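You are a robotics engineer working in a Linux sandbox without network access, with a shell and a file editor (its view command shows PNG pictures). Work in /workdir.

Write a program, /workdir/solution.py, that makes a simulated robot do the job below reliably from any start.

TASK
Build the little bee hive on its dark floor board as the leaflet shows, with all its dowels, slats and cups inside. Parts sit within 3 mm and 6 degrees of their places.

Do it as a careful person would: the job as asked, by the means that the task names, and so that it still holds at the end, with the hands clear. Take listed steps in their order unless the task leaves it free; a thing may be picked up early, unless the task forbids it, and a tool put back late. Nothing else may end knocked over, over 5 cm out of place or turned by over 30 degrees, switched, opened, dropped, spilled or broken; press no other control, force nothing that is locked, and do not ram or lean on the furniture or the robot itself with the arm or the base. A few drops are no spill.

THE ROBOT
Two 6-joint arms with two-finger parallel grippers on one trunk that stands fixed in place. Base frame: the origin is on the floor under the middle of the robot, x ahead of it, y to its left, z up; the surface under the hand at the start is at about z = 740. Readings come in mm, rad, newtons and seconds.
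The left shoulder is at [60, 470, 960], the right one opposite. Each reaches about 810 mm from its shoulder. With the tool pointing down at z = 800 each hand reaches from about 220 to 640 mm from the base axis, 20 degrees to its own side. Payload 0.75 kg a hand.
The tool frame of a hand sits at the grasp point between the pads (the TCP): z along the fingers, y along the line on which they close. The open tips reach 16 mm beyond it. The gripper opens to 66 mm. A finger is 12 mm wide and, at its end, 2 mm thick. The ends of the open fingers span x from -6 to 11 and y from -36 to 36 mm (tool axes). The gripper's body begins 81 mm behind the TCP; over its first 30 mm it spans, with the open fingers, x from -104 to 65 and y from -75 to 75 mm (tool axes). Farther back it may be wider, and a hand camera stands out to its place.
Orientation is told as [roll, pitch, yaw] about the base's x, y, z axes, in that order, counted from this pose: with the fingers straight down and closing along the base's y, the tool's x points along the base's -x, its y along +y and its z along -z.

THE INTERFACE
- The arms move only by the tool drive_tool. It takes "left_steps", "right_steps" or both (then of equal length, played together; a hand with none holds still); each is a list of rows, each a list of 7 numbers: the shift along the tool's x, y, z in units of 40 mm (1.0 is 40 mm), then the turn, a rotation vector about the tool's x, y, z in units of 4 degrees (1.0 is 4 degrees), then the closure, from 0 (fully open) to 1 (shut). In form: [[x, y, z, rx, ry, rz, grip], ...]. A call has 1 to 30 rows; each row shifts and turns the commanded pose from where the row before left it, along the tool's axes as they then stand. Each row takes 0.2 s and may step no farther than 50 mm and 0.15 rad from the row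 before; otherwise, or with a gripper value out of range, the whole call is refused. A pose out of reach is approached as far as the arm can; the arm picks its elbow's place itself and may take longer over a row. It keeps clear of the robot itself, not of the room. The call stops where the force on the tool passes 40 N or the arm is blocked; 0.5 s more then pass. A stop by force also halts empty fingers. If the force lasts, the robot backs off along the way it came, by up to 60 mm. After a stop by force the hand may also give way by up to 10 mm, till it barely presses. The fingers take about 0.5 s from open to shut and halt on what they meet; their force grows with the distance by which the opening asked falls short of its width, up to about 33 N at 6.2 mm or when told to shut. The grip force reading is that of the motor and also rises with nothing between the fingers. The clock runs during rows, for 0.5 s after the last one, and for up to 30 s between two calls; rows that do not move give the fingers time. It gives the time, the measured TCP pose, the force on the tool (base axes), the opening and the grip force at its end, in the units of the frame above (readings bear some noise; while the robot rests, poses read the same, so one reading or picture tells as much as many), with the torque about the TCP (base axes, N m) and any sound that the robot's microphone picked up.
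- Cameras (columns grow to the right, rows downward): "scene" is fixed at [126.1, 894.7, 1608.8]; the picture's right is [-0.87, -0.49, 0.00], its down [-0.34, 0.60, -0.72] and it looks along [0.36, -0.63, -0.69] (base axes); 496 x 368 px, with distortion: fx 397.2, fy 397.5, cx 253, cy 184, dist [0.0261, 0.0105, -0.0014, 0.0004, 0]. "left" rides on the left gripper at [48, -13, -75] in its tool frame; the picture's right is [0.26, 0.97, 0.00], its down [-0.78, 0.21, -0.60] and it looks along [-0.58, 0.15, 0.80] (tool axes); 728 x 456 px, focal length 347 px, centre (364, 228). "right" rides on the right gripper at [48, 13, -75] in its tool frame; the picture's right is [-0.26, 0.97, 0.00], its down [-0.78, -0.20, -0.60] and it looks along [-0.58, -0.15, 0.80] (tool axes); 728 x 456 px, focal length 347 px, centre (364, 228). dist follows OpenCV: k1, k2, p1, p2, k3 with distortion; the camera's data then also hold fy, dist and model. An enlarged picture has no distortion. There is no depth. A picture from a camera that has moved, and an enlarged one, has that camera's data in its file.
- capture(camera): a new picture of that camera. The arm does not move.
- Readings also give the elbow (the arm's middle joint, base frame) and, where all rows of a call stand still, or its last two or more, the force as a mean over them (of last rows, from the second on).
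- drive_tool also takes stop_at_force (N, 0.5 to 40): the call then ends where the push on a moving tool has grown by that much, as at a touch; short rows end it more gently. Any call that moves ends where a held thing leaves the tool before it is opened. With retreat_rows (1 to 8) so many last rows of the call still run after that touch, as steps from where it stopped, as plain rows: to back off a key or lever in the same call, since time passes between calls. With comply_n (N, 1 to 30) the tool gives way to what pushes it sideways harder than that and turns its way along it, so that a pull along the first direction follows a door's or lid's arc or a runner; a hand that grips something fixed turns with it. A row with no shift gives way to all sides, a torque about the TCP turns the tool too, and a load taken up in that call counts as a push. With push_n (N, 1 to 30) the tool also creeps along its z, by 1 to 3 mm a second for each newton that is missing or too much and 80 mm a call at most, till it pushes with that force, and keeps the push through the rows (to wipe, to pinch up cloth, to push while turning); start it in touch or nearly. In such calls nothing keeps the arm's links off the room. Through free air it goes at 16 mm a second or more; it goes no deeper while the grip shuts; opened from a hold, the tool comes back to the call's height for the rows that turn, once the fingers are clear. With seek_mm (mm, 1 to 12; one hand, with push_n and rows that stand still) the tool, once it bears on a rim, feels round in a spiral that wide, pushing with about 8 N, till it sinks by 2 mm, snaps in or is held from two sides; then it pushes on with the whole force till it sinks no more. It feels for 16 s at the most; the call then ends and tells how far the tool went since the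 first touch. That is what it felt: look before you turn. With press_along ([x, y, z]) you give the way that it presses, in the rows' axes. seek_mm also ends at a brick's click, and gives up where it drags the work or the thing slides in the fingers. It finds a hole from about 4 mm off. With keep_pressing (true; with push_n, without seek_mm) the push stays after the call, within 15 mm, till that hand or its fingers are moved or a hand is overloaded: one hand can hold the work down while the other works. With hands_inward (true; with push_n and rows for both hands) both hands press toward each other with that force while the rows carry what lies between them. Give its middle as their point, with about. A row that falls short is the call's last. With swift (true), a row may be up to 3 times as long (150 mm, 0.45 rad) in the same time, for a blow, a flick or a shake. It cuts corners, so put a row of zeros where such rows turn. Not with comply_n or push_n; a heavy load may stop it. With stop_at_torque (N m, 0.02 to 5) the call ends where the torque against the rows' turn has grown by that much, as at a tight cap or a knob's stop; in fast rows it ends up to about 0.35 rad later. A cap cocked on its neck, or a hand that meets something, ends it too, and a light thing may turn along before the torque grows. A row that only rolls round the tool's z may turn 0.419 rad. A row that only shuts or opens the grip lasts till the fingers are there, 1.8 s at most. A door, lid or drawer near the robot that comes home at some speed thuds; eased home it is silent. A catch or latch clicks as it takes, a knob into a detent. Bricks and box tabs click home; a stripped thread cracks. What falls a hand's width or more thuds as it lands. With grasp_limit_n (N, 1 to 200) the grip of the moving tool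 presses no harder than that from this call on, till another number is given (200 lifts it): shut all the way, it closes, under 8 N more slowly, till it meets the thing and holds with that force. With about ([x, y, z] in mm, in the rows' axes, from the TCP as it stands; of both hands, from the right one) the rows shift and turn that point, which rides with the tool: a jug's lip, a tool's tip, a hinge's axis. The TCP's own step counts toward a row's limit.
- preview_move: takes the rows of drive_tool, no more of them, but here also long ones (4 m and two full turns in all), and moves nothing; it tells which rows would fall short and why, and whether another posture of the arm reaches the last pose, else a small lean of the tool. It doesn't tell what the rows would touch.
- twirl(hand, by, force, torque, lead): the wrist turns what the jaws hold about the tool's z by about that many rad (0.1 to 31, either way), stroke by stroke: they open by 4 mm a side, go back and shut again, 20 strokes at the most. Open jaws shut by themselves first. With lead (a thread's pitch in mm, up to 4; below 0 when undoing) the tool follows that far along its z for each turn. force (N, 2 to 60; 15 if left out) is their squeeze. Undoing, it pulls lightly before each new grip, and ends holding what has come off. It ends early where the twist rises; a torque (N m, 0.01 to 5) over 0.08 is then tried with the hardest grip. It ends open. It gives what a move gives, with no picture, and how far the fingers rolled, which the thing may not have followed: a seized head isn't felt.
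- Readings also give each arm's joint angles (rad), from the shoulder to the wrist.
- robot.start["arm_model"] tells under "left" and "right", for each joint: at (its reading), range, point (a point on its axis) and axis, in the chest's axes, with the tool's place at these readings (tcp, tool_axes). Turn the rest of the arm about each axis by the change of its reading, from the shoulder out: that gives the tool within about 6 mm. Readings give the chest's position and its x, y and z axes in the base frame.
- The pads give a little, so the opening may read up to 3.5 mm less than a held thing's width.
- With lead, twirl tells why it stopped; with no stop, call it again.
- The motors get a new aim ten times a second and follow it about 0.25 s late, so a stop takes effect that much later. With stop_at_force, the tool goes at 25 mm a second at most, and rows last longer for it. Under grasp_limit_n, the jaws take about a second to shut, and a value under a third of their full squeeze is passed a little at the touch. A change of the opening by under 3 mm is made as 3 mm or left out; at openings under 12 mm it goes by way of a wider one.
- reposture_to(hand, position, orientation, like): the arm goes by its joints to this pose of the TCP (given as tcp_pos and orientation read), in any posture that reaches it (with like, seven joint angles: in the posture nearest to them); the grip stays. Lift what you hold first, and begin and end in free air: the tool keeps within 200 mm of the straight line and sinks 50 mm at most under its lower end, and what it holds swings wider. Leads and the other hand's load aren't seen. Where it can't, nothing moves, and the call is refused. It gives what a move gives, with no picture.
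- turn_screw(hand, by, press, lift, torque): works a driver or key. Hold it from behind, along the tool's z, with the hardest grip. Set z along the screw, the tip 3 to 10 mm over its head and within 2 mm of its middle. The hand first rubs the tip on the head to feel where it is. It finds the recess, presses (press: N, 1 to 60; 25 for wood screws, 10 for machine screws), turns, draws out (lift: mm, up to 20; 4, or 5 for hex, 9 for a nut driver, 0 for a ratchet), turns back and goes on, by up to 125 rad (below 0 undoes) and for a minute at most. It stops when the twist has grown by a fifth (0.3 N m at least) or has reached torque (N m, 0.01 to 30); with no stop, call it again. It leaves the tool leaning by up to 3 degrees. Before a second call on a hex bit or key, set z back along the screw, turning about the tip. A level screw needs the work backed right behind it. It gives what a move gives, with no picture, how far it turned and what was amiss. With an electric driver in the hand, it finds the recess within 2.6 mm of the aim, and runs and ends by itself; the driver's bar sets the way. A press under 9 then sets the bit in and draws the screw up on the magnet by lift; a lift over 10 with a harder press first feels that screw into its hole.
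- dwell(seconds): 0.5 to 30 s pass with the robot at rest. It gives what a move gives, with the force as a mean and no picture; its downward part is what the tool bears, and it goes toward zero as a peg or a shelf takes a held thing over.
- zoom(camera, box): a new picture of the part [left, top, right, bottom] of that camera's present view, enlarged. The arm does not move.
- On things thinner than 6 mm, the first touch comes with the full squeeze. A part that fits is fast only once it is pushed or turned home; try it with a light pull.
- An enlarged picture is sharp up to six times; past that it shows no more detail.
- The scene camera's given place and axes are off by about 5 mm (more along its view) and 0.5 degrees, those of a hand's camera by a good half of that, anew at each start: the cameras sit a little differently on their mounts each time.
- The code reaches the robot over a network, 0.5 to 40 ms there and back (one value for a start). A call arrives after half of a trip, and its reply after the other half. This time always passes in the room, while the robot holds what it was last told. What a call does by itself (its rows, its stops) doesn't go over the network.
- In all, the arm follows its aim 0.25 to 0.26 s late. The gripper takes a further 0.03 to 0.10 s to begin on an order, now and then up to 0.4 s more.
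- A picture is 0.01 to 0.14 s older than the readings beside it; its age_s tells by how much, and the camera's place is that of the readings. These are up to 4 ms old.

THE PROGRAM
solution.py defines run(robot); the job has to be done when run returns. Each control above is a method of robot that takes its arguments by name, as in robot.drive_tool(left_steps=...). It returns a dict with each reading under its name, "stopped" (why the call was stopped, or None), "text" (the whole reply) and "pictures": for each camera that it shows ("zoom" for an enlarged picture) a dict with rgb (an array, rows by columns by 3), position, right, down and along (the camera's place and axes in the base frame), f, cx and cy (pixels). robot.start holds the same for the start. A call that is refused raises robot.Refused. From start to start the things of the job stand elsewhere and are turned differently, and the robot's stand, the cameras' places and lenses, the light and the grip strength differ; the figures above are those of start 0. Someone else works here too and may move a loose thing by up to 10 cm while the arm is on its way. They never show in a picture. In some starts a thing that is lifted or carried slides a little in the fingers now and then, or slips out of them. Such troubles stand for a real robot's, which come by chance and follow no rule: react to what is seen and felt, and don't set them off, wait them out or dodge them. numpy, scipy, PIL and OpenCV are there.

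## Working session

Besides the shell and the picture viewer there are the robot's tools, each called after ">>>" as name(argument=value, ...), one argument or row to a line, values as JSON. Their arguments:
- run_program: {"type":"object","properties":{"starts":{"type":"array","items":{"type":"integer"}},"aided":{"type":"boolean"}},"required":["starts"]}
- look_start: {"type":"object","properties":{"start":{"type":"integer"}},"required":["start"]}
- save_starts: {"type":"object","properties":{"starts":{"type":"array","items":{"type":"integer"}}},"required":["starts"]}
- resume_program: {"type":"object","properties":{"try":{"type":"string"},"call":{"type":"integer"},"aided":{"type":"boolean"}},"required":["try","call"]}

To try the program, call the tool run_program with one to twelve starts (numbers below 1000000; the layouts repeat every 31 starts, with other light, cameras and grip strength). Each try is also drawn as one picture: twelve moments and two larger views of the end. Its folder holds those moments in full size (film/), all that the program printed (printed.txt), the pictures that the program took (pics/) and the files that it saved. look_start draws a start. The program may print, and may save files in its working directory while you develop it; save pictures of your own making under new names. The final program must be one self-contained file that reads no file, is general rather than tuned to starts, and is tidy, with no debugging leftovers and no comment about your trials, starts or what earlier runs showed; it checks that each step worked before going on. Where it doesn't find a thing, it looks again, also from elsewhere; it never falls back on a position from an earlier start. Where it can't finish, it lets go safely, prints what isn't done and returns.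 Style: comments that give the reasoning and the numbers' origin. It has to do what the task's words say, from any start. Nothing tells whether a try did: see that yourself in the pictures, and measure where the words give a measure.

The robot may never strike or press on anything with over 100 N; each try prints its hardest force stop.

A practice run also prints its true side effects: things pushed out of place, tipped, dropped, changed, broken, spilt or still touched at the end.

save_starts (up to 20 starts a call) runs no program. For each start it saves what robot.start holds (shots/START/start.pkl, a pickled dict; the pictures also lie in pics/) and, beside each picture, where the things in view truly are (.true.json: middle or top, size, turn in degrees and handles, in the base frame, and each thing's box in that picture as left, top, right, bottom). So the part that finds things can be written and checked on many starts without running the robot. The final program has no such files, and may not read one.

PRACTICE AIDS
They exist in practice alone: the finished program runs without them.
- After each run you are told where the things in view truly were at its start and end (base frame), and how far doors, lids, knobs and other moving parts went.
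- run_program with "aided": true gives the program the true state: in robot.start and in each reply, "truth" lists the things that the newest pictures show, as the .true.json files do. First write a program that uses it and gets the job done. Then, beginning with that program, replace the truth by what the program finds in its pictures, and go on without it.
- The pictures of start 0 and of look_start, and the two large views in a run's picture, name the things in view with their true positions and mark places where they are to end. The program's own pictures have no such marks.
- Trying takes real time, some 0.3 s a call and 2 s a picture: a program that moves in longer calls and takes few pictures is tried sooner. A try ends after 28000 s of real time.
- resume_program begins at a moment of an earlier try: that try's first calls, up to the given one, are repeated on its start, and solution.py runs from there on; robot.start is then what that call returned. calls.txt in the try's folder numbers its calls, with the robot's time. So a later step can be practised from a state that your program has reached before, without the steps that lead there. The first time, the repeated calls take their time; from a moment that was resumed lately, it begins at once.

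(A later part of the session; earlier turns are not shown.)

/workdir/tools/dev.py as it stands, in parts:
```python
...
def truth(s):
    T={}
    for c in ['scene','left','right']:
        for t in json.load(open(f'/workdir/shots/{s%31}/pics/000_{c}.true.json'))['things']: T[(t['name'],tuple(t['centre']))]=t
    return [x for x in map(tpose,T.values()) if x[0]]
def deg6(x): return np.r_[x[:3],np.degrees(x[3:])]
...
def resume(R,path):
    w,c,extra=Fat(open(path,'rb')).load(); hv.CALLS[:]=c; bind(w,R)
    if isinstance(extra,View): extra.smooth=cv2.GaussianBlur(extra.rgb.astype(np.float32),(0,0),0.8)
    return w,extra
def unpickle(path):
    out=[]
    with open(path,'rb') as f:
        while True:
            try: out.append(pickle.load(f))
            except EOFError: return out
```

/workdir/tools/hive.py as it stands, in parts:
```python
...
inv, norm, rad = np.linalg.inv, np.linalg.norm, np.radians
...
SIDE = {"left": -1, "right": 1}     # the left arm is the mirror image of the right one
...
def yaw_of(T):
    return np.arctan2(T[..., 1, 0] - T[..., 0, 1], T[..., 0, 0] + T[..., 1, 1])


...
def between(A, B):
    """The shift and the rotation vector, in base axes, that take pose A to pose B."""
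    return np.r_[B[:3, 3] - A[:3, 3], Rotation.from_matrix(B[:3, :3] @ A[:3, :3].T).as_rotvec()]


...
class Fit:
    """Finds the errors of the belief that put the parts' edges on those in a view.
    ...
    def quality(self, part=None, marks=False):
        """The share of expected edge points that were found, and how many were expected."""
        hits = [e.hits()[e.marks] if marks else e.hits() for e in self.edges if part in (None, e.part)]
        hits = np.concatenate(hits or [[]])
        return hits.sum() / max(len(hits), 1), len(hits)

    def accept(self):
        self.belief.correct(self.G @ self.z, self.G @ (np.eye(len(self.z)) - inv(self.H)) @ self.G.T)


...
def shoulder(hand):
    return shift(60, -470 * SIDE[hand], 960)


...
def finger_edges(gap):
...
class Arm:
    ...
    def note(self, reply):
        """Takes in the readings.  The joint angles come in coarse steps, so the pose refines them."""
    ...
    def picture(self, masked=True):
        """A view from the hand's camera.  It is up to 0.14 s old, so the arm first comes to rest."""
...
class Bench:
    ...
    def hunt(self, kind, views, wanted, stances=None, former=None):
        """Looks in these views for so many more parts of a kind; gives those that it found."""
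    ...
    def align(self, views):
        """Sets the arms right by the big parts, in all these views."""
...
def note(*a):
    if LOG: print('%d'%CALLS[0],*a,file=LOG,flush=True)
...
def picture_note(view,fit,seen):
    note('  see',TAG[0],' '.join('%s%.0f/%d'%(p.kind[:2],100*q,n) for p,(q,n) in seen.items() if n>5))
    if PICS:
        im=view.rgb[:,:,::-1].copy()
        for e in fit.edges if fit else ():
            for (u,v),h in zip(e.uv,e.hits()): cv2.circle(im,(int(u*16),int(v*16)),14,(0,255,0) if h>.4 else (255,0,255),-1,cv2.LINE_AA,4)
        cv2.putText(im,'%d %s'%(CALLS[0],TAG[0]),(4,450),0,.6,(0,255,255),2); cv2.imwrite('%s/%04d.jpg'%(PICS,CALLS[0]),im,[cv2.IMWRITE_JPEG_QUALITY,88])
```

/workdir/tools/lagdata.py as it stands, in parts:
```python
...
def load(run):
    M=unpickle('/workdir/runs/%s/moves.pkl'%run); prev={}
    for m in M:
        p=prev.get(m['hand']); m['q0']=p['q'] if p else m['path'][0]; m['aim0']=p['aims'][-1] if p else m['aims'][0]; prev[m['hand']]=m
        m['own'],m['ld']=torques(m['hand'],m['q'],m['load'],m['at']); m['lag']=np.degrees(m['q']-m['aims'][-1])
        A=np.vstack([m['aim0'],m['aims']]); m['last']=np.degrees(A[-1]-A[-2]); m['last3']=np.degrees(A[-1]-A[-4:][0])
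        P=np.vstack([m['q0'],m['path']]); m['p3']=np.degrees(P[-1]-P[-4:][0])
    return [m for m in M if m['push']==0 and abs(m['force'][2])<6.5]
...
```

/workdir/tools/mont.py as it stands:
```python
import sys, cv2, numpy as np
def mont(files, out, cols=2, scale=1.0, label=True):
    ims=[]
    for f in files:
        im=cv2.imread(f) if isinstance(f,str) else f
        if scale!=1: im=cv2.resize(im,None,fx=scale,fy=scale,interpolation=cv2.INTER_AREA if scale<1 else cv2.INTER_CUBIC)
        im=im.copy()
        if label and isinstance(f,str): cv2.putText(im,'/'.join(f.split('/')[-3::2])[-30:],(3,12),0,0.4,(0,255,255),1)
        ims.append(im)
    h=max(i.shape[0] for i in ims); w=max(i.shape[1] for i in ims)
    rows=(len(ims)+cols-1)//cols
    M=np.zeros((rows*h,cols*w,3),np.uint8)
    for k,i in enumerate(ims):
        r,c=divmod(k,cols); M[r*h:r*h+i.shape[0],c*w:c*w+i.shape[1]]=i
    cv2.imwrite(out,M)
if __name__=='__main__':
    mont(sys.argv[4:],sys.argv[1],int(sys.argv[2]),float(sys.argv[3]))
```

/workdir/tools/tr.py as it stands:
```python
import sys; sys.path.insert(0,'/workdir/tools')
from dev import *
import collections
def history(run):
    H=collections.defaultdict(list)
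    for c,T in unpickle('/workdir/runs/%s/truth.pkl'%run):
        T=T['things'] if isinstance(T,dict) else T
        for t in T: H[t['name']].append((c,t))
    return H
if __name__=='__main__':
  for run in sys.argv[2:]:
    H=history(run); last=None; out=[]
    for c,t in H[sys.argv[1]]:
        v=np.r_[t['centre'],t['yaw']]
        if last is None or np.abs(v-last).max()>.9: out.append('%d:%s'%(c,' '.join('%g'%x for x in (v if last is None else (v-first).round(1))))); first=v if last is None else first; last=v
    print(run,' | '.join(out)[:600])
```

```bash
cd /workdir && cat > tools/sv.py <<'EOF'
"""replay of a run's survey pictures"""
from dev import *
import glob
hv.time.sleep=lambda s:None
def survey_views(run,cls=None):
    d='/workdir/runs/%s/'%run
    class R: start=pickle.load(open('/workdir/shots/0/start.pkl','rb')); Refused=RuntimeError
    R=R(); w=(cls or Builder)(R); pics=[f for f in sorted(glob.glob(d+'pics/*.png'),key=lambda f:int(os.path.basename(f).split('_')[0])) if not os.path.basename(f).startswith('000')]
    views={h:[] for h in SIDE}; n=0
    for c,name,k,r in unpickle(d+'replies.pkl'):
        if name=='drive_tool': w.arms[[x for x in k if x.endswith('_steps')][0][:-6]].note(r)
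        else:
            a=w.arms[k['camera']]; r['pictures'][a.hand]['rgb']=cv2.imread(pics[n])[:,:,::-1].copy(); R.capture=lambda **kw:r; n+=1
            if n<=8:
                a.tips.shape=finger_edges(a.gap); f=Fit(a.picture(masked=False),[a.tips])
                if f.quality()[0]>.6: f.accept()
                else: print('mount fit poor',f.quality())
            else: views[a.hand].append(a.picture())
            if n==32: break
    return w,views
def true_parts(run):
    seen={}
    for c,T in unpickle('/workdir/runs/%s/truth.pkl'%run):
        if c>68: break
        for t in (T['things'] if isinstance(T,dict) else T): seen[(t['name'],tuple(np.round(np.array(t['centre'])/3)))]=t
    return [x for x in map(tpose,seen.values()) if x[0]]
def show(w):
    for a in w.arms.values():
        P=w.belief.P
        print(a.hand,'links',np.degrees(a.links.local),'+-',np.degrees(np.sqrt(P[a.links.index,a.links.index].diagonal())),'base',deg6(between(shoulder(a.hand),a.base.T)),'cam',a.camera.local[:3,3])
def compare(w,tr):
    o=[]
    for p in w.parts:
        c=[T for k,T in tr if k==p.kind]
        if c:
            T=min(c,key=lambda T:norm(T[:2,3]-p.T[:2,3])); m={'lid':180,'slat':180,'rest':180,'tray':90}.get(p.kind,360)
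            a=0 if p.kind in('dowel','cup','bung') else (np.degrees(yaw_of(p.T)-yaw_of(T))+m/2)%m-m/2
            o.append((p.kind,p.T[:2,3]-T[:2,3],a))
    return o
EOF
cat > /tmp/a.py <<'EOF'
import sys; sys.path.insert(0,'/workdir/tools')
from sv import *
np.set_printoptions(precision=2)
for run in sys.argv[1:]:
    cks=sorted(glob.glob('/workdir/runs/%s/ck/0*.pkl'%run))
    print(run)
    for f in (cks[0],cks[-1]):
        w,_=resume(None,f); show(w)
        if f==cks[0]: print('   ',' '.join('%s %.0f,%.0f/%.1f'%(k[:2],*d,a) for k,d,a in compare(w,true_parts(run))))
EOF
python3 /tmp/a.py 020_start9 020_start2 020_start3 020_start4 020_start5 020_start7 020_start12 020_start13 020_start14 020_start16 020_start17 020_start31
```

```text
020_start9
left links [ 0.94 -0.22  0.54 -0.94 -1.00  1.54] +- [0.20 0.13 0.20 0.09 0.21 0.12] base [-15.26   1.57   1.74  -0.03   0.18  -0.00] cam [ 50.91 -12.66 -81.07]
right links [-0.42 -0.09  0.39  0.85 -1.42  3.63] +- [0.20 0.16 0.20 0.09 0.21 0.11] base [-4.09 -1.99  2.63 -0.23  0.00  0.00] cam [ 46.12  14.47 -72.34]
    ne -15,-4/-0.9 li 0,-3/-0.4 br -12,-3/-0.6 ho 1,-3/0.2 sl -1,-2/0.4 sl 0,-2/0.4 sl 0,-2/0.2 pl -17,-0/-0.6 cu 0,-2/0.0 bu -1,-2/0.0 do -13,-2/0.0 do -15,-0/0.0 do -14,-0/0.0 do -17,-5/0.0 do -16,0/0.0
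left links [ 0.90 -0.24 -0.15 -0.88 -0.35  1.49] +- [0.14 0.07 0.04 0.02 0.03 0.09] base [-15.28   1.46  -1.38   0.01   0.24  -0.00] cam [ 50.89 -12.81 -80.74]
right links [-0.47 -0.18  0.42  0.83 -1.36  3.66] +- [0.15 0.16 0.20 0.09 0.21 0.11] base [-4.70 -0.88  2.08 -0.27 -0.01  0.00] cam [ 46.16  14.47 -72.31]
020_start2
left links [-0.50  0.11  0.58  1.23 -1.73  0.34] +- [0.16 0.10 0.17 0.08 0.17 0.11] base [-5.83  1.60  2.67 -0.15 -0.04  0.00] cam [ 47.34 -15.32 -76.55]
right links [-0.59 -0.36  0.63  1.44  3.13  0.77] +- [0.16 0.16 0.20 0.09 0.20 0.11] base [10.56  0.57  2.93 -0.09  0.25  0.00] cam [ 46.06  13.94 -74.97]
    ne -1,1/0.5 li -1,1/-0.1 br -1,2/-0.4 ho -1,1/0.0 sl -2,1/0.4 sl -1,1/0.3 sl -1,1/0.4 pl -1,1/0.0 cu -1,0/0.0 cu -1,0/0.0 do -1,0/0.0 do -2,1/0.0 do -2,1/0.0 do -2,0/0.0 do -1,1/0.0 do -1,2/0.0
left links [-0.67  0.09  0.01  1.26 -1.18  0.34] +- [0.06 0.06 0.04 0.02 0.03 0.09] base [-7.58  1.16  0.46 -0.13  0.02  0.00] cam [ 47.24 -15.31 -76.08]
right links [-0.38 -0.26  0.06  1.54  3.60  0.73] +- [0.07 0.11 0.07 0.03 0.05 0.09] base [12.18 -0.89  0.97 -0.17  0.25  0.00] cam [ 46.07  14.04 -74.88]
020_start3
left links [-0.32 -0.07  0.43  0.70  2.60 -2.48] +- [0.16 0.12 0.19 0.08 0.19 0.11] base [ 1.76 -0.57  1.06 -0.05  0.09  0.00] cam [ 48.99 -13.91 -73.71]
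right links [ 0.05 -0.05  0.11  0.32 -1.11 -3.05] +- [0.16 0.14 0.19 0.09 0.20 0.12] base [-10.73  -1.87   2.53  -0.15   0.17  -0.00] cam [ 50.18  12.34 -77.93]
    ne -7,-1/0.2 li -6,-1/-0.1 br -8,-1/-0.3 ho -5,-0/0.3 tr -8,-1/0.1 sl -5,-1/-0.2 sl -5,-2/-0.2 sl -5,-1/-0.2 re -5,-2/-0.4 pl -8,-2/1.2 cu -5,-1/0.0 cu -6,-1/0.0 bu -7,-1/0.0 do -7,-1/0.0 do -8,-1/0.0 do -7,-0/0.0 do -7,0/0.0 do -7,-1/0.0 do -6,-2/0.0
left links [-0.38  0.11 -0.34  0.74  3.37 -2.58] +- [0.13 0.08 0.05 0.02 0.03 0.09] base [ 1.65 -0.71 -1.68  0.02  0.01  0.00] cam [ 48.95 -13.80 -73.19]
right links [ 0.10 -0.01 -0.72  0.45 -0.33 -3.11] +- [0.13 0.09 0.06 0.02 0.03 0.09] base [-9.66 -2.87 -0.65 -0.17  0.26 -0.00] cam [ 50.13  12.67 -77.47]
020_start4
left links [-0.30 -0.51 -0.01  1.69 -2.15 -1.22] +- [0.17 0.14 0.20 0.08 0.20 0.12] base [-5.14  1.62 -0.47 -0.29  0.59 -0.00] cam [ 49.36 -12.64 -74.54]
right links [-1.07 -0.23  1.02  2.46  0.34  0.01] +- [0.16 0.13 0.18 0.08 0.19 0.11] base [ 1.49 -1.46  3.28  0.07 -0.08 -0.00] cam [ 46.87  14.36 -73.08]
    ne 1,-3/-0.1 li -3,-4/-0.7 br 2,-2/-0.8 ho -1,-4/-0.7 sl -0,-1/-0.8 sl -2,-1/-0.7 sl -1,-2/-0.9 pl -2,-2/-0.5 cu -3,-2/0.0 cu -2,-0/0.0 do 2,-1/0.0 do 2,-0/0.0 do 1,-1/0.0 do 1,-1/0.0 do 1,-2/0.0 do 3,-1/0.0
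left links [-0.27 -0.47 -0.10  1.70 -1.96 -1.19] +- [0.10 0.09 0.06 0.02 0.03 0.09] base [-4.62  2.04 -0.75 -0.22  0.55 -0.00] cam [ 49.52 -12.53 -74.28]
right links [-1.06 -0.09  0.43  2.54  0.92  0.02] +- [0.10 0.08 0.05 0.02 0.03 0.09] base [ 1.81 -1.74  1.29  0.05 -0.09 -0.00] cam [ 46.93  14.43 -72.56]
020_start5
left links [ 0.26 -0.29  0.06 -1.25 -5.87 -2.16] +- [0.19 0.12 0.19 0.08 0.20 0.12] base [-18.04  -1.07   0.31   0.04   0.56  -0.00] cam [ 48.26 -11.07 -73.78]
right links [-0.92 -0.50  0.85  2.56  1.30  4.34] +- [0.19 0.14 0.19 0.08 0.19 0.11] base [ 8.73  0.20  2.17  0.02  0.22 -0.00] cam [ 48.78   9.65 -75.28]
    ne 3,1/0.0 li 1,0/-0.3 br 3,1/-0.2 ho 2,0/-0.2 sl 2,1/-0.2 sl 3,1/-0.3 sl 2,1/-0.3 pl 3,1/-0.6 cu 1,0/0.0 cu 2,-0/0.0 do 2,-0/0.0 do 2,-0/0.0 do 2,0/0.0 do 2,1/0.0 do 3,1/0.0 do 2,1/0.0
left links [ 0.17 -0.21 -0.31 -1.24 -5.58 -2.20] +- [0.16 0.07 0.04 0.02 0.03 0.09] base [-18.28  -0.96  -0.25   0.09   0.51  -0.00] cam [ 48.07 -10.92 -73.32]
right links [-0.85 -0.32  0.36  2.77  1.70  4.27] +- [0.16 0.10 0.07 0.03 0.04 0.09] base [10.09 -1.86  1.09 -0.03  0.20  0.00] cam [ 48.84   9.88 -74.90]
020_start7
left links [-0.02 -0.28  0.77  0.92  0.21  0.25] +- [0.17 0.12 0.19 0.08 0.19 0.12] base [ 2.12 -2.32  2.64 -0.14  0.25  0.00] cam [ 51.91 -14.74 -76.39]
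right links [-0.69 -0.37  0.85  1.18  0.54 -2.05] +- [0.17 0.14 0.19 0.08 0.20 0.11] base [-0.79 -3.12  2.47 -0.03  0.05 -0.00] cam [ 49.41  10.48 -74.51]
    ne -1,-6/-0.3 li -5,-5/0.2 br -0,-4/-0.7 ho -4,-6/0.1 sl -3,-4/-0.2 sl -3,-5/-0.3 sl -3,-4/-0.4 pl -2,-5/0.8 cu -5,-4/0.0 cu -6,-5/0.0 bu -0,-5/0.0 do -2,-5/0.0 do -1,-5/0.0 do -2,-5/0.0 do -2,-5/0.0 do -2,-5/0.0 do -1,-4/0.0
left links [-0.06 -0.24 -0.06  1.01  1.00  0.18] +- [0.14 0.07 0.05 0.02 0.03 0.09] base [ 2.36 -2.64 -0.42 -0.06  0.32  0.00] cam [ 51.96 -14.76 -75.90]
right links [-0.62 -0.14  0.16  1.21  1.04 -2.03] +- [0.14 0.10 0.08 0.03 0.06 0.10] base [-0.76 -5.23  1.16 -0.01  0.09 -0.00] cam [ 49.32  10.51 -74.20]
020_start12
left links [-0.41 -0.37  0.98  0.49 -1.22 -0.80] +- [0.16 0.10 0.18 0.08 0.18 0.11] base [-2.70  0.91  2.41 -0.16  0.19  0.00] cam [ 47.17 -12.48 -74.20]
right links [-0.65 -0.45  0.62  1.88  0.57 -0.51] +- [0.17 0.17 0.20 0.09 0.21 0.12] base [4.38 0.97 2.72 0.03 0.34 0.00] cam [ 51.10  13.84 -83.20]
    ne -1,3/0.0 li 1,3/-0.0 br -3,3/-0.1 ho 0,2/-0.2 sl 1,2/0.4 sl 0,2/0.3 sl -0,2/0.4 pl -3,2/0.6 cu 1,2/0.0 cu 1,2/0.0 bu -2,2/0.0 do -1,1/0.0 do -0,1/0.0 do -2,2/0.0 do -1,2/0.0 do -1,0/0.0 do -2,1/0.0
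left links [-0.42 -0.28  0.24  0.51 -0.59 -0.79] +- [0.13 0.06 0.04 0.02 0.03 0.09] base [-2.64  0.72 -0.01 -0.09  0.21  0.00] cam [ 47.15 -12.35 -73.77]
right links [-0.52 -0.48 -0.01  1.99  1.09 -0.44] +- [0.13 0.12 0.08 0.03 0.04 0.10] base [ 5.60 -0.73  1.02 -0.10  0.48  0.00] cam [ 50.99  13.94 -82.88]
020_start13
left links [-0.68  0.21  1.24  3.33 -1.33 -0.77] +- [0.17 0.11 0.18 0.08 0.19 0.11] base [10.12  0.01  2.75 -0.32 -0.53  0.00] cam [ 50.40 -13.23 -78.07]
right links [ 0.32 -0.62  0.19 -2.79 -1.94  1.82] +- [0.18 0.14 0.20 0.09 0.21 0.12] base [-3.19  0.61  1.41 -0.10  0.73  0.00] cam [ 48.18  11.95 -76.27]
    ne 9,-6/-0.8 li 4,-5/-0.1 br 11,-5/-0.1 ho 6,-6/-0.6 sl 7,-4/-0.4 sl 7,-5/-0.4 sl 7,-4/-0.3 pl 8,-4/-0.7 cu 8,-4/0.0 cu 4,-4/0.0 do 10,-5/0.0 do 10,-5/0.0 do 8,-5/0.0 do 7,-4/0.0 do 10,-5/0.0 do 8,-5/0.0
left links [-0.68  0.35  0.51  3.45 -0.52 -0.82] +- [0.13 0.08 0.05 0.02 0.04 0.09] base [10.85  0.44  0.04 -0.28 -0.58  0.00] cam [ 50.45 -13.27 -77.28]
right links [ 0.36 -0.63 -0.21 -2.71 -1.55  1.80] +- [0.14 0.09 0.05 0.02 0.03 0.09] base [-2.57  0.13 -0.04 -0.16  0.73  0.00] cam [ 47.92  12.02 -75.67]
020_start14
left links [ 0.19  0.38  0.58 -0.16 -2.38 -2.04] +- [0.17 0.12 0.18 0.08 0.19 0.11] base [ 0.07 -1.59  1.20 -0.06 -0.48  0.00] cam [ 46.68 -13.00 -74.17]
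right links [ 0.42 -0.33  0.44 -2.48 -1.16  0.72] +- [0.17 0.14 0.20 0.09 0.20 0.12] base [ 0.45  1.86  3.06 -0.24  0.32 -0.00] cam [ 50.85  12.13 -76.49]
    ne 6,-4/-0.4 li 3,-3/-0.7 br 7,-2/-0.0 ho 5,-4/-0.3 fl 5,-3/-0.2 tr 6,-2/-0.2 sl 5,-3/-0.2 sl 5,-3/-0.3 sl 5,-3/-0.2 re 4,-3/-0.2 pl 7,-2/-0.0 cu 5,-2/0.0 cu 4,-3/0.0 bu 6,-2/0.0 do 6,-2/0.0 do 7,-4/0.0 do 6,-2/0.0 do 5,-2/0.0 do 6,-3/0.0 do 6,-3/0.0
left links [ 0.12  0.46  0.15  0.11 -1.95 -2.16] +- [0.13 0.07 0.05 0.02 0.03 0.09] base [ 0.59 -0.98 -0.27  0.02 -0.51  0.00] cam [ 46.59 -13.31 -73.50]
right links [ 0.51 -0.21  0.10 -2.38 -0.79  0.67] +- [0.13 0.08 0.06 0.02 0.04 0.10] base [ 1.96  0.83  1.20 -0.23  0.20 -0.00] cam [ 50.82  12.29 -76.01]
020_start16
left links [-0.55 -0.54  0.07  2.28 -1.67  2.91] +- [0.17 0.12 0.18 0.09 0.19 0.12] base [ 1.44  1.18  1.52 -0.24  0.79 -0.00] cam [ 51.58 -13.65 -80.61]
right links [ 0.31 -0.13  0.80 -1.72 -0.34  3.48] +- [0.17 0.14 0.20 0.09 0.20 0.12] base [ 6.22  0.90  4.37 -0.20  0.06 -0.00] cam [ 51.30  11.01 -76.93]
    ne 8,-2/-0.3 li 6,-2/0.2 br 8,-2/-0.3 ho 7,-2/-0.5 fl 6,-2/-0.1 tr 7,-2/-0.1 sl 7,-2/-0.2 sl 7,-2/-0.3 sl 7,-2/-0.3 re 6,-2/-0.3 pl 8,-2/-0.2 cu 7,-3/0.0 cu 7,-2/0.0 bu 8,-1/0.0 do 6,-3/0.0 do 6,-1/0.0 do 6,-2/0.0 do 8,-1/0.0 do 8,-1/0.0 do 7,-2/0.0
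left links [-0.60 -0.54 -0.34  2.42 -1.29  2.83] +- [0.14 0.07 0.05 0.02 0.03 0.09] base [ 1.90  2.56 -0.59 -0.17  0.73 -0.00] cam [ 51.41 -13.80 -80.13]
right links [ 0.33 -0.08 -0.01 -1.64  0.52  3.41] +- [0.14 0.10 0.06 0.03 0.04 0.10] base [ 7.22  1.44  1.65 -0.30  0.14 -0.00] cam [ 51.31  11.11 -76.19]
020_start17
left links [-0.29  0.07  0.51  0.41 -1.81 -0.24] +- [0.17 0.10 0.18 0.08 0.18 0.11] base [-2.92  0.93  2.80 -0.12  0.05  0.00] cam [ 48.71 -10.05 -76.61]
right links [-1.43 -0.53  0.35  4.76 -0.05 -2.01] +- [0.17 0.16 0.21 0.09 0.21 0.13] base [ 5.41 -2.65  1.24  0.16  0.27  0.00] cam [ 53.76  13.00 -78.57]
    ne 3,2/-0.1 li 5,1/-0.3 br 1,2/-0.3 ho 4,1/0.5 fl 3,1/0.1 tr 3,0/0.2 sl 4,1/0.0 sl 4,1/0.1 sl 3,1/0.1 re 3,1/-0.1 pl 2,1/0.0 cu 4,1/0.0 cu 4,1/0.0 bu 2,1/0.0 do 4,0/0.0 do 2,2/0.0 do 1,0/0.0 do 2,1/0.0 do 3,1/0.0 do 3,1/0.0
left links [-0.24  0.12 -0.20  0.51 -1.16 -0.29] +- [0.13 0.05 0.04 0.02 0.03 0.09] base [-3.17  1.33 -0.40 -0.08 -0.01  0.00] cam [ 48.49 -10.23 -75.91]
right links [-1.43 -0.40  0.16  4.87  0.07 -2.05] +- [0.13 0.13 0.12 0.06 0.12 0.11] base [ 4.54 -3.41  0.92  0.16  0.24  0.00] cam [ 53.72  13.21 -78.43]
020_start31
left links [ 0.73 -0.28  1.37 -2.25 -2.77 -1.64] +- [0.17 0.11 0.18 0.08 0.19 0.11] base [-1.52  0.00  2.47  0.07 -0.15 -0.00] cam [ 45.64 -14.32 -69.55]
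right links [ 0.76 -0.08  0.08 -3.02 -1.62 -0.40] +- [0.17 0.17 0.21 0.10 0.21 0.12] base [-5.08  5.99  1.70 -0.36  0.12  0.00] cam [ 47.11  13.22 -72.05]
    ne 3,2/0.3 li 1,2/0.2 br 2,2/0.1 ho 2,2/0.1 sl 2,2/0.4 sl 2,2/0.3 sl 2,3/0.3 pl 2,2/-0.0 cu 1,2/0.0 cu 2,2/0.0 do 1,3/0.0 do 1,2/0.0 do 2,2/0.0 do 2,1/0.0 do 3,2/0.0 do 3,2/0.0
left links [ 0.81 -0.14  0.69 -2.10 -2.18 -1.75] +- [0.13 0.06 0.04 0.02 0.03 0.09] base [-1.70  1.05  0.57  0.12 -0.12 -0.00] cam [ 45.62 -14.49 -68.93]
right links [ 0.68  0.14 -0.05 -2.84 -1.56 -0.41] +- [0.13 0.11 0.08 0.03 0.06 0.10] base [-6.38  5.16  1.27 -0.29 -0.08  0.00] cam [ 47.01  13.30 -71.76]
```

```bash
cd /workdir && cat > /tmp/b.py <<'EOF'
import sys; sys.path.insert(0,'/workdir/tools')
from sv import *
np.set_printoptions(precision=2)
w,views=survey_views(sys.argv[1]); tr=true_parts(sys.argv[1])
old=Fit.accept
def acc(f):
    old(f); print('   acc',f.view.arm.hand,views[f.view.arm.hand].index(f.view),' '.join('%s%.0f/%d'%(p.kind[:2],100*f.quality(p)[0],f.quality(p)[1]) for p in f.parts),'bx',[round(a.base.T[0,3]-60,1) for a in w.arms.values()],'z2 %.1f'%(f.z@f.z))
Fit.accept=acc
hv.LOG=sys.stdout
for hand, arm in w.arms.items():
    for kind in ("nest", "brood", "honey", "lid")[::-SIDE[hand]]:
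        if not arm.aligned and not w.all(kind):
            w.hunt(kind, views[hand], 1)
            w.align(views[hand])
    show(w); print('   ',' '.join('%s %.0f,%.0f/%.1f'%(k[:2],*d,a) for k,d,a in compare(w,tr)))
V=sum(views.values(),[])
for kind in ('brood','honey','floor'):
    w.hunt(kind,V,1)
    show(w); print('   ',' '.join('%s %.0f,%.0f/%.1f'%(k[:2],*d,a) for k,d,a in compare(w,tr)))
w.align(V)
EOF
python3 /tmp/b.py 020_start9 | cut -c1-190
```

```text
0 score 1.3
   acc left 3 ne90/389 bx [np.float64(-2.3), np.float64(0.0)] z2 0.5
   acc left 1 ne85/314 bx [np.float64(-2.2), np.float64(0.0)] z2 1.2
   acc left 6 ne88/293 bx [np.float64(-2.5), np.float64(0.0)] z2 0.9
   acc left 5 ne91/290 bx [np.float64(-3.8), np.float64(0.0)] z2 2.9
0 confirm nest 0 [597.00 325.00] [605.00 340.00] 0.89 88
   acc left 3 ne57/412 bx [np.float64(-1.6), np.float64(0.0)] z2 2.4
   acc left 1 ne57/286 bx [np.float64(-1.8), np.float64(0.0)] z2 18.6
   acc left 8 ne70/247 bx [np.float64(-4.9), np.float64(0.0)] z2 27.2
   acc left 5 ne73/236 bx [np.float64(-3.6), np.float64(0.0)] z2 9.0
0 confirm nest 1 [597.00 325.00] [605.00 339.00] 0.63 -63
   acc left 3 ne86/348 bx [np.float64(-2.1), np.float64(0.0)] z2 0.5
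   acc left 6 ne85/245 bx [np.float64(-1.6), np.float64(0.0)] z2 2.0
   acc left 1 ne87/231 bx [np.float64(-1.4), np.float64(0.0)] z2 0.9
   acc left 8 ne84/238 bx [np.float64(-1.5), np.float64(0.0)] z2 3.5
0 confirm nest 2 [597.00 325.00] [607.00 340.00] 0.85 -28
   acc left 3 ne66/348 bx [np.float64(-1.9), np.float64(0.0)] z2 0.6
   acc left 6 ne59/290 bx [np.float64(-1.4), np.float64(0.0)] z2 3.9
   acc left 8 ne59/312 bx [np.float64(-2.0), np.float64(0.0)] z2 4.6
   acc left 5 ne64/278 bx [np.float64(-1.9), np.float64(0.0)] z2 1.8
0 confirm nest 3 [597.00 325.00] [606.00 341.00] 0.62 -77
   acc left 0 ne94/78 bx [np.float64(-3.5), np.float64(0.0)] z2 0.1
   acc left 1 ne85/313 bx [np.float64(-3.2), np.float64(0.0)] z2 0.9
   acc left 3 ne91/389 bx [np.float64(-2.6), np.float64(0.0)] z2 1.4
   acc left 4 ne91/219 bx [np.float64(-2.8), np.float64(0.0)] z2 2.2
   acc left 5 ne91/291 bx [np.float64(-3.1), np.float64(0.0)] z2 0.8
   acc left 6 ne89/294 bx [np.float64(-3.2), np.float64(0.0)] z2 1.1
   acc left 7 ne92/189 bx [np.float64(-3.2), np.float64(0.0)] z2 2.5
   acc left 8 ne94/206 bx [np.float64(-3.4), np.float64(0.0)] z2 3.3
   acc left 10 ne95/133 bx [np.float64(-3.5), np.float64(0.0)] z2 0.6
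left links [ 0.22 -0.15  0.17 -0.93 -0.74  1.51] +- [0.73 0.21 0.27 0.12 0.27 0.15] base [-3.48 -0.38  1.22 -0.02  0.20 -0.00] cam [ 50.93 -12.59 -81.13]
right links [0.00 0.00 0.00 0.00 0.00 0.00] +- [0.80 0.50 0.60 3.00 3.50 3.50] base [0.00 0.00 0.00 0.00 0.00 0.00] cam [ 46.21  14.72 -72.22]
    ne -1,0/-0.2
0 score 0.9
0 confirm lid 0 [ 573.00 -347.00] [ 573.00 -347.00] 0.28 -167
   acc right 6 li91/257 bx [np.float64(-3.5), np.float64(-1.2)] z2 0.4
   acc right 5 li93/248 bx [np.float64(-3.5), np.float64(-3.1)] z2 1.9
   acc right 3 li91/273 bx [np.float64(-3.5), np.float64(-1.2)] z2 1.6
   acc right 4 li93/213 bx [np.float64(-3.5), np.float64(-1.8)] z2 1.2
0 confirm lid 1 [ 573.00 -347.00] [ 584.00 -359.00] 0.92 202
   acc right 0 ne50/6 li85/83 bx [np.float64(-10.6), np.float64(6.4)] z2 5.4
   acc right 3 ne47/16 li91/273 bx [np.float64(-10.7), np.float64(6.5)] z2 1.4
   acc right 4 ne0/0 li93/211 bx [np.float64(-11.3), np.float64(5.9)] z2 1.6
   acc right 5 ne0/0 li93/249 bx [np.float64(-11.3), np.float64(5.7)] z2 0.1
   acc right 6 ne0/0 li92/254 bx [np.float64(-11.5), np.float64(5.0)] z2 1.1
   acc right 7 ne0/0 li95/190 bx [np.float64(-11.5), np.float64(4.8)] z2 2.1
   acc right 8 ne0/0 li86/153 bx [np.float64(-11.8), np.float64(4.2)] z2 3.7
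   acc right 10 ne0/0 li89/183 bx [np.float64(-11.6), np.float64(5.1)] z2 2.9
left links [-0.02 -0.16  0.17 -0.93 -0.72  1.51] +- [0.55 0.21 0.27 0.12 0.27 0.15] base [-11.56   0.83   1.20  -0.01   0.21  -0.00] cam [ 50.93 -12.59 -81.12]
right links [-0.76 -0.31  0.18  1.03 -0.98  3.68] +- [0.51 0.25 0.28 0.12 0.28 0.14] base [ 5.10 -1.68  1.01  0.00  0.13 -0.00] cam [ 46.15  14.68 -72.28]
    ne -9,4/0.0 li 8,-5/-0.8
0 score 8.3
   acc left 4 br90/258 bx [np.float64(-9.6), np.float64(5.8)] z2 0.2
   acc left 10 br87/223 bx [np.float64(-9.0), np.float64(5.9)] z2 3.4
   acc left 6 br88/217 bx [np.float64(-9.0), np.float64(6.0)] z2 0.4
   acc left 11 br82/212 bx [np.float64(-9.0), np.float64(6.0)] z2 0.4
0 confirm brood 0 [527.00 591.00] [523.00 592.00] 0.87 -29
   acc left 4 br86/267 bx [np.float64(-9.6), np.float64(5.8)] z2 0.2
   acc left 10 br82/239 bx [np.float64(-9.0), np.float64(5.9)] z2 3.5
   acc left 6 br86/215 bx [np.float64(-9.0), np.float64(6.0)] z2 0.4
   acc left 11 br81/214 bx [np.float64(-9.0), np.float64(6.0)] z2 0.4
0 confirm brood 1 [527.00 591.00] [523.00 592.00] 0.84 -47
   acc left 4 br84/275 bx [np.float64(-9.6), np.float64(5.8)] z2 0.2
   acc left 10 br83/236 bx [np.float64(-9.1), np.float64(5.9)] z2 3.1
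   acc left 6 br87/217 bx [np.float64(-9.0), np.float64(6.0)] z2 0.5
   acc left 7 br84/210 bx [np.float64(-9.0), np.float64(6.0)] z2 1.7
0 confirm brood 2 [527.00 591.00] [523.00 592.00] 0.84 -41
   acc left 4 br95/272 bx [np.float64(-9.6), np.float64(5.8)] z2 0.2
   acc left 10 br91/237 bx [np.float64(-9.1), np.float64(5.9)] z2 3.4
   acc left 6 br95/217 bx [np.float64(-9.0), np.float64(6.0)] z2 0.5
   acc left 7 br94/208 bx [np.float64(-9.0), np.float64(6.0)] z2 1.7
0 confirm brood 3 [527.00 591.00] [523.00 592.00] 0.94 41
left links [ 0.10 -0.14  0.28 -0.95 -0.79  1.55] +- [0.50 0.20 0.26 0.11 0.26 0.14] base [-8.99  0.84  0.94 -0.13  0.15 -0.00] cam [ 50.94 -12.63 -81.10]
right links [-0.86 -0.31  0.17  1.03 -0.98  3.68] +- [0.46 0.25 0.28 0.12 0.28 0.14] base [ 5.99 -1.73  1.01  0.00  0.13 -0.00] cam [ 46.15  14.68 -72.28]
    ne -6,3/-0.0 li 10,-6/-0.9 br -8,3/0.3
0 score 10.9
   acc right 3 ho92/283 bx [np.float64(-10.2), np.float64(6.0)] z2 2.5
   acc right 2 ho88/281 bx [np.float64(-10.3), np.float64(7.1)] z2 5.0
   acc right 4 ho92/219 bx [np.float64(-10.5), np.float64(7.0)] z2 5.8
   acc right 5 ho90/169 bx [np.float64(-10.4), np.float64(6.8)] z2 0.6
0 confirm honey 0 [ 606.00 -132.00] [ 609.00 -132.00] 0.9 74
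   acc right 3 ho79/285 bx [np.float64(-10.2), np.float64(6.1)] z2 2.7
   acc right 2 ho75/259 bx [np.float64(-10.3), np.float64(7.1)] z2 4.0
   acc right 4 ho81/213 bx [np.float64(-10.4), np.float64(7.0)] z2 6.2
   acc right 5 ho79/159 bx [np.float64(-10.3), np.float64(6.9)] z2 0.3
0 confirm honey 1 [ 606.00 -132.00] [ 609.00 -132.00] 0.78 -55
   acc right 3 ho81/274 bx [np.float64(-10.1), np.float64(6.1)] z2 2.7
   acc right 2 ho81/239 bx [np.float64(-10.2), np.float64(7.1)] z2 4.2
   acc right 4 ho87/196 bx [np.float64(-10.4), np.float64(7.0)] z2 6.3
   acc left 1 ho56/150 bx [np.float64(-10.2), np.float64(8.0)] z2 5.7
0 confirm honey 2 [ 606.00 -132.00] [ 609.00 -131.00] 0.78 -26
   acc right 3 ho78/285 bx [np.float64(-10.1), np.float64(6.1)] z2 2.4
   acc right 2 ho75/262 bx [np.float64(-10.3), np.float64(7.1)] z2 4.0
   acc right 4 ho83/213 bx [np.float64(-10.5), np.float64(7.1)] z2 6.0
0 confirm honey 3 [ 606.00 -132.00] [ 609.00 -132.00] 0.74 -41
left links [ 0.22 -0.14  0.28 -0.94 -0.80  1.55] +- [0.48 0.20 0.26 0.11 0.26 0.14] base [-10.40   0.41   0.95  -0.13   0.15  -0.00] cam [ 50.94 -12.63 -81.10]
right links [-0.73 -0.22  0.33  0.99 -1.11  3.63] +- [0.44 0.23 0.26 0.12 0.26 0.13] base [ 6.77 -0.86  1.04 -0.15 -0.01  0.00] cam [ 46.24  14.57 -72.24]
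    ne -8,1/-0.1 li 10,-4/-0.7 br -9,2/0.2 ho 13,-4/-0.2
0 score 5.9
   acc right 2 fl70/198 bx [np.float64(-11.9), np.float64(6.8)] z2 15.7
   acc right 1 fl70/150 bx [np.float64(-12.0), np.float64(7.0)] z2 1.9
   acc right 0 fl72/133 bx [np.float64(-12.0), np.float64(7.4)] z2 1.6
0 confirm floor 0 [496.00 125.00] [500.00 125.00] 0.63 -32
   acc right 2 fl86/194 bx [np.float64(-11.0), np.float64(6.9)] z2 0.8
   acc right 1 fl84/149 bx [np.float64(-11.0), np.float64(6.8)] z2 0.4
0 confirm floor 1 [496.00 125.00] [497.00 116.00] 0.68 -24
   acc right 2 fl71/195 bx [np.float64(-12.3), np.float64(7.5)] z2 16.5
   acc right 1 fl70/148 bx [np.float64(-12.4), np.float64(7.7)] z2 1.8
0 confirm floor 2 [496.00 125.00] [499.00 111.00] 0.54 -31
   acc right 2 fl96/197 bx [np.float64(-13.2), np.float64(5.0)] z2 2.5
   acc right 1 fl92/149 bx [np.float64(-13.1), np.float64(4.7)] z2 0.4
0 confirm floor 3 [496.00 125.00] [510.00 116.00] 0.71 1
left links [ 0.19 -0.14  0.28 -0.94 -0.79  1.55] +- [0.48 0.20 0.26 0.11 0.26 0.14] base [-13.12   0.95   0.94  -0.13   0.15  -0.00] cam [ 50.94 -12.64 -81.10]
right links [-0.66 -0.22  0.37  0.97 -1.14  3.64] +- [0.43 0.22 0.25 0.11 0.25 0.13] base [ 4.66 -0.74  1.12 -0.12 -0.01  0.00] cam [ 46.23  14.57 -72.24]
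    ne -11,2/-0.1 li 8,-4/-0.7 br -12,2/0.2 ho 10,-4/-0.1
   acc left 0 ne93/79 li0/0 br96/101 ho53/103 fl52/118 bx [np.float64(-11.8), np.float64(5.7)] z2 15.2
   acc left 3 ne90/389 li0/0 br100/8 ho24/41 fl59/112 bx [np.float64(-10.6), np.float64(6.0)] z2 7.1
   acc left 4 ne91/219 li0/0 br94/274 ho55/51 fl34/118 bx [np.float64(-10.5), np.float64(6.2)] z2 3.1
   acc left 5 ne90/290 li0/0 br96/41 ho100/4 fl46/140 bx [np.float64(-10.7), np.float64(6.2)] z2 1.5
   acc left 6 ne89/295 li0/0 br95/218 ho0/0 fl0/0 bx [np.float64(-10.7), np.float64(6.2)] z2 0.9
   acc left 7 ne92/190 li0/0 br94/208 ho0/0 fl58/75 bx [np.float64(-10.6), np.float64(6.2)] z2 2.2
   acc left 8 ne94/206 li0/0 br96/167 ho0/0 fl11/16 bx [np.float64(-10.6), np.float64(6.1)] z2 2.3
   acc left 9 ne0/0 li0/0 br95/121 ho0/0 fl0/0 bx [np.float64(-10.7), np.float64(6.1)] z2 1.6
   acc left 10 ne95/130 li0/0 br92/238 ho0/0 fl0/0 bx [np.float64(-10.7), np.float64(6.0)] z2 1.6
   acc left 11 ne0/0 li0/0 br92/198 ho0/0 fl0/0 bx [np.float64(-10.7), np.float64(6.0)] z2 0.1
   acc right 0 ne22/3 li85/84 br0/0 ho87/152 fl93/132 bx [np.float64(-10.4), np.float64(5.6)] z2 6.2
   acc right 1 ne39/218 li89/193 br32/106 ho89/80 fl89/149 bx [np.float64(-9.9), np.float64(6.0)] z2 30.6
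   acc right 2 ne39/238 li0/0 br34/77 ho87/280 fl93/197 bx [np.float64(-9.6), np.float64(6.8)] z2 16.0
   acc right 3 ne33/13 li90/270 br0/0 ho92/283 fl94/93 bx [np.float64(-9.5), np.float64(6.9)] z2 8.2
   acc right 4 ne0/0 li93/213 br0/0 ho92/219 fl97/8 bx [np.float64(-9.5), np.float64(6.9)] z2 3.9
   acc right 5 ne0/0 li93/248 br0/0 ho90/169 fl99/12 bx [np.float64(-9.4), np.float64(7.0)] z2 1.0
   acc right 6 ne0/0 li91/254 br0/0 ho0/0 fl0/0 bx [np.float64(-9.4), np.float64(7.0)] z2 1.7
   acc right 7 ne0/0 li94/194 br0/0 ho87/77 fl0/0 bx [np.float64(-9.4), np.float64(7.0)] z2 1.9
   acc right 8 ne0/0 li85/152 br0/0 ho95/90 fl0/0 bx [np.float64(-9.4), np.float64(7.0)] z2 3.2
   acc right 10 ne0/0 li89/185 br0/0 ho0/0 fl0/0 bx [np.float64(-9.4), np.float64(7.1)] z2 1.1
```

```bash
cd /workdir && cat > /tmp/c.py <<'EOF'
import sys; sys.path.insert(0,'/workdir/tools')
from tr import *
for run in sys.argv[1:]:
    H=history(run)
    print(run, {k:len(v) for k,v in H.items()} if run==sys.argv[1] else '')
    for name in ('hive floor','nest box','brood box','honey box','hive lid','vent bung','entrance plate'):
        if name in H:
            c,t=H[name][-1]; c0,t0=H[name][0]
            print('   %-15s first %4d %s %6.1f  last %4d %s %6.1f'%(name,c0,t0['centre'],t0['yaw'],c,t['centre'],t['yaw']))
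EOF
python3 /tmp/c.py 020_start14 020_start3 020_start16 020_start7; python3 - <<'EOF'
import sys; sys.path.insert(0,'/workdir/tools')
from dev import *
T=unpickle('/workdir/runs/020_start14/truth.pkl'); print(T[-1])
EOF
```

```text
020_start14 {'nest box': 182, 'brood box': 182, 'honey box': 182, 'hive lid': 182, 'hive dowel': 614, 'entrance plate': 182, 'bamboo slat': 546, 'feeder cup': 364, 'vent bung': 178, 'dowel block': 70, 'hive floor': 123, 'slat rest': 67, 'leaflet': 4, 'wax cake': 6}
   hive floor      first   24 [543.0, 70.0, 755.0]  -90.0  last  663 [543.0, 70.0, 755.0]  -90.0
   nest box        first    3 [612.0, 330.0, 770.0]  -91.0  last  663 [544.0, 69.0, 800.0]  -90.0
   brood box       first    3 [515.0, 593.0, 765.0]  -66.0  last  663 [548.0, 71.0, 855.0]  -89.0
   honey box       first    3 [676.0, -154.0, 762.0]  -75.0  last  663 [547.0, 73.0, 902.0]  -89.0
   hive lid        first    3 [552.0, -460.0, 759.0]  -80.0  last  663 [547.0, 73.0, 939.0]  -89.0
   vent bung       first    3 [392.0, 149.0, 754.0]   63.0  last  663 [548.0, 72.0, 941.0]   16.0
   entrance plate  first    3 [332.0, 320.0, 765.0]   47.0  last  663 [458.0, 69.0, 799.0]  -90.0
020_start3 
   hive floor      first   82 [543.0, 20.0, 755.0]  -90.0  last  614 [542.0, 20.0, 755.0]  -90.0
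   nest box        first    3 [611.0, 231.0, 770.0]   -5.0  last  614 [544.0, 20.0, 800.0]  -90.0
   brood box       first    3 [569.0, 453.0, 765.0]  158.0  last  614 [547.0, 20.0, 855.0]  -90.0
   honey box       first    3 [582.0, -189.0, 762.0]  -94.0  last  614 [548.0, 22.0, 902.0]  -90.0
   hive lid        first    3 [626.0, -421.0, 759.0]  -67.0  last  614 [547.0, 23.0, 939.0]  -90.0
   vent bung       first   12 [348.0, 436.0, 754.0]   59.0  last  614 [548.0, 22.0, 941.0]  110.0
   entrance plate  first    3 [410.0, 353.0, 765.0]    0.0  last  614 [458.0, 20.0, 799.0]  -91.0
020_start16 
   hive floor      first   22 [543.0, 70.0, 755.0]  -90.0  last  666 [542.0, 70.0, 755.0]  -90.0
   nest box        first    3 [565.0, 316.0, 770.0]   -1.0  last  666 [543.0, 69.0, 800.0]  -90.0
   brood box       first    3 [579.0, 543.0, 765.0]   93.0  last  666 [548.0, 69.0, 855.0]  -90.0
   honey box       first    3 [663.0, -145.0, 762.0]   -8.0  last  666 [548.0, 71.0, 902.0]  -90.0
   hive lid        first    3 [609.0, -380.0, 759.0]  126.0  last  666 [549.0, 70.0, 939.0]  -90.0
   vent bung       first    3 [451.0, 422.0, 754.0]  151.0  last  666 [549.0, 70.0, 941.0]   53.0
   entrance plate  first    3 [331.0, 200.0, 765.0] -147.0  last  666 [457.0, 69.0, 799.0]  -90.0
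020_start7 
   nest box        first    3 [635.0, 286.0, 770.0]  168.0  last  648 [546.0, 71.0, 800.0]  -90.0
   brood box       first    3 [519.0, 529.0, 765.0] -149.0  last  648 [550.0, 71.0, 855.0]  -90.0
   honey box       first    3 [593.0, -166.0, 762.0]   -6.0  last  648 [550.0, 72.0, 902.0]  -90.0
   hive lid        first    3 [567.0, -438.0, 759.0]   68.0  last  648 [549.0, 73.0, 939.0]   90.0
   vent bung       first   12 [491.0, 367.0, 754.0] -116.0  last  648 [549.0, 73.0, 941.0]  133.0
   entrance plate  first    3 [338.0, 68.0, 765.0]   53.0  last  648 [460.0, 71.0, 799.0]  -91.0
(663, [{'name': 'nest box', 'centre': [544.0, 69.0, 800.0], 'size': [160.0, 170.0, 60.0], 'yaw': -90.0, 'tilt': 0, 'foot_top_z': [770.0, 830.0]}, {'name': 'brood box', 'centre': [548.0, 71.0, 855.0], 'size': [160.0, 160.0, 50.0], 'yaw': -89.0, 'tilt': 0, 'foot_top_z': [830.0, 880.0]}, {'name': 'honey box', 'centre': [547.0, 73.0, 902.0], 'size': [160.0, 160.0, 45.0], 'yaw': -89.0, 'tilt': 0, 'foot_top_z': [880.0, 925.0]}, {'name': 'hive lid', 'centre': [547.0, 73.0, 939.0], 'size': [160.0, 160.0, 39.0], 'yaw': -89.0, 'tilt': 0, 'foot_top_z': [920.0, 959.0]}, {'name': 'hive dowel', 'centre': [503.0, 140.0, 831.0], 'size': [10.0, 10.0, 30.0], 'yaw': 135.0, 'tilt': 1, 'foot_top_z': [816.0, 846.0]}, {'name': 'hive dowel', 'centre': [501.0, 141.0, 881.0], 'size': [10.0, 10.0, 30.0], 'yaw': 46.0, 'tilt': 2, 'foot_top_z': [866.0, 896.0]}, {'name': 'hive dowel', 'centre': [503.0, 2.0, 881.0], 'size': [10.0, 10.0, 30.0], 'yaw': -134.0, 'tilt': 1, 'foot_top_z': [866.0, 896.0]}, {'name': 'entrance plate', 'centre': [458.0, 69.0, 799.0], 'size': [40.0, 20.0, 50.0], 'yaw': -90.0, 'tilt': 0, 'foot_top_z': [774.0, 824.0]}, {'name': 'bamboo slat', 'centre': [550.0, 105.0, 825.0], 'size': [12.0, 140.0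, 8.0], 'yaw': 90.0, 'tilt': 0, 'foot_top_z': [821.0, 829.0]}, {'name': 'bamboo slat', 'centre': [549.0, 69.0, 825.0], 'size': [12.0, 140.0, 8.0], 'yaw': -90.0, 'tilt': 0, 'foot_top_z': [821.0, 829.0]}, {'name': 'bamboo slat', 'centre': [549.0, 34.0, 825.0], 'size': [12.0, 140.0, 8.0], 'yaw': -90.0, 'tilt': 0, 'foot_top_z': [821.0, 829.0]}, {'name': 'feeder cup', 'centre': [536.0, 47.0, 898.0], 'size': [28.0, 28.0, 26.0], 'yaw': -163.0, 'tilt': 0, 'foot_top_z': [885.0, 911.0]}, {'name': 'feeder cup', 'centre': [536.0, 100.0, 898.0], 'size': [28.0, 28.0, 26.0], 'yaw': 105.0, 'tilt': 0, 'foot_top_z': [885.0, 911.0]}, {'name': 'vent bung', 'centre': [548.0, 72.0, 941.0], 'size': [24.0, 24.0, 28.0], 'yaw': 16.0, 'tilt': 0, 'foot_top_z': [927.0, 955.0]}, {'name': 'hive floor', 'centre': [543.0, 70.0, 755.0], 'size': [200.0, 205.0, 30.0], 'yaw': -90.0, 'tilt': 0, 'foot_top_z': [740.0, 770.0]}, {'name': 'dowel block', 'centre': [415.0, 275.0, 749.0], 'size': [180.0, 80.0, 18.0], 'yaw': -90.0, 'tilt': 0, 'foot_top_z': [740.0, 758.0]}])
```

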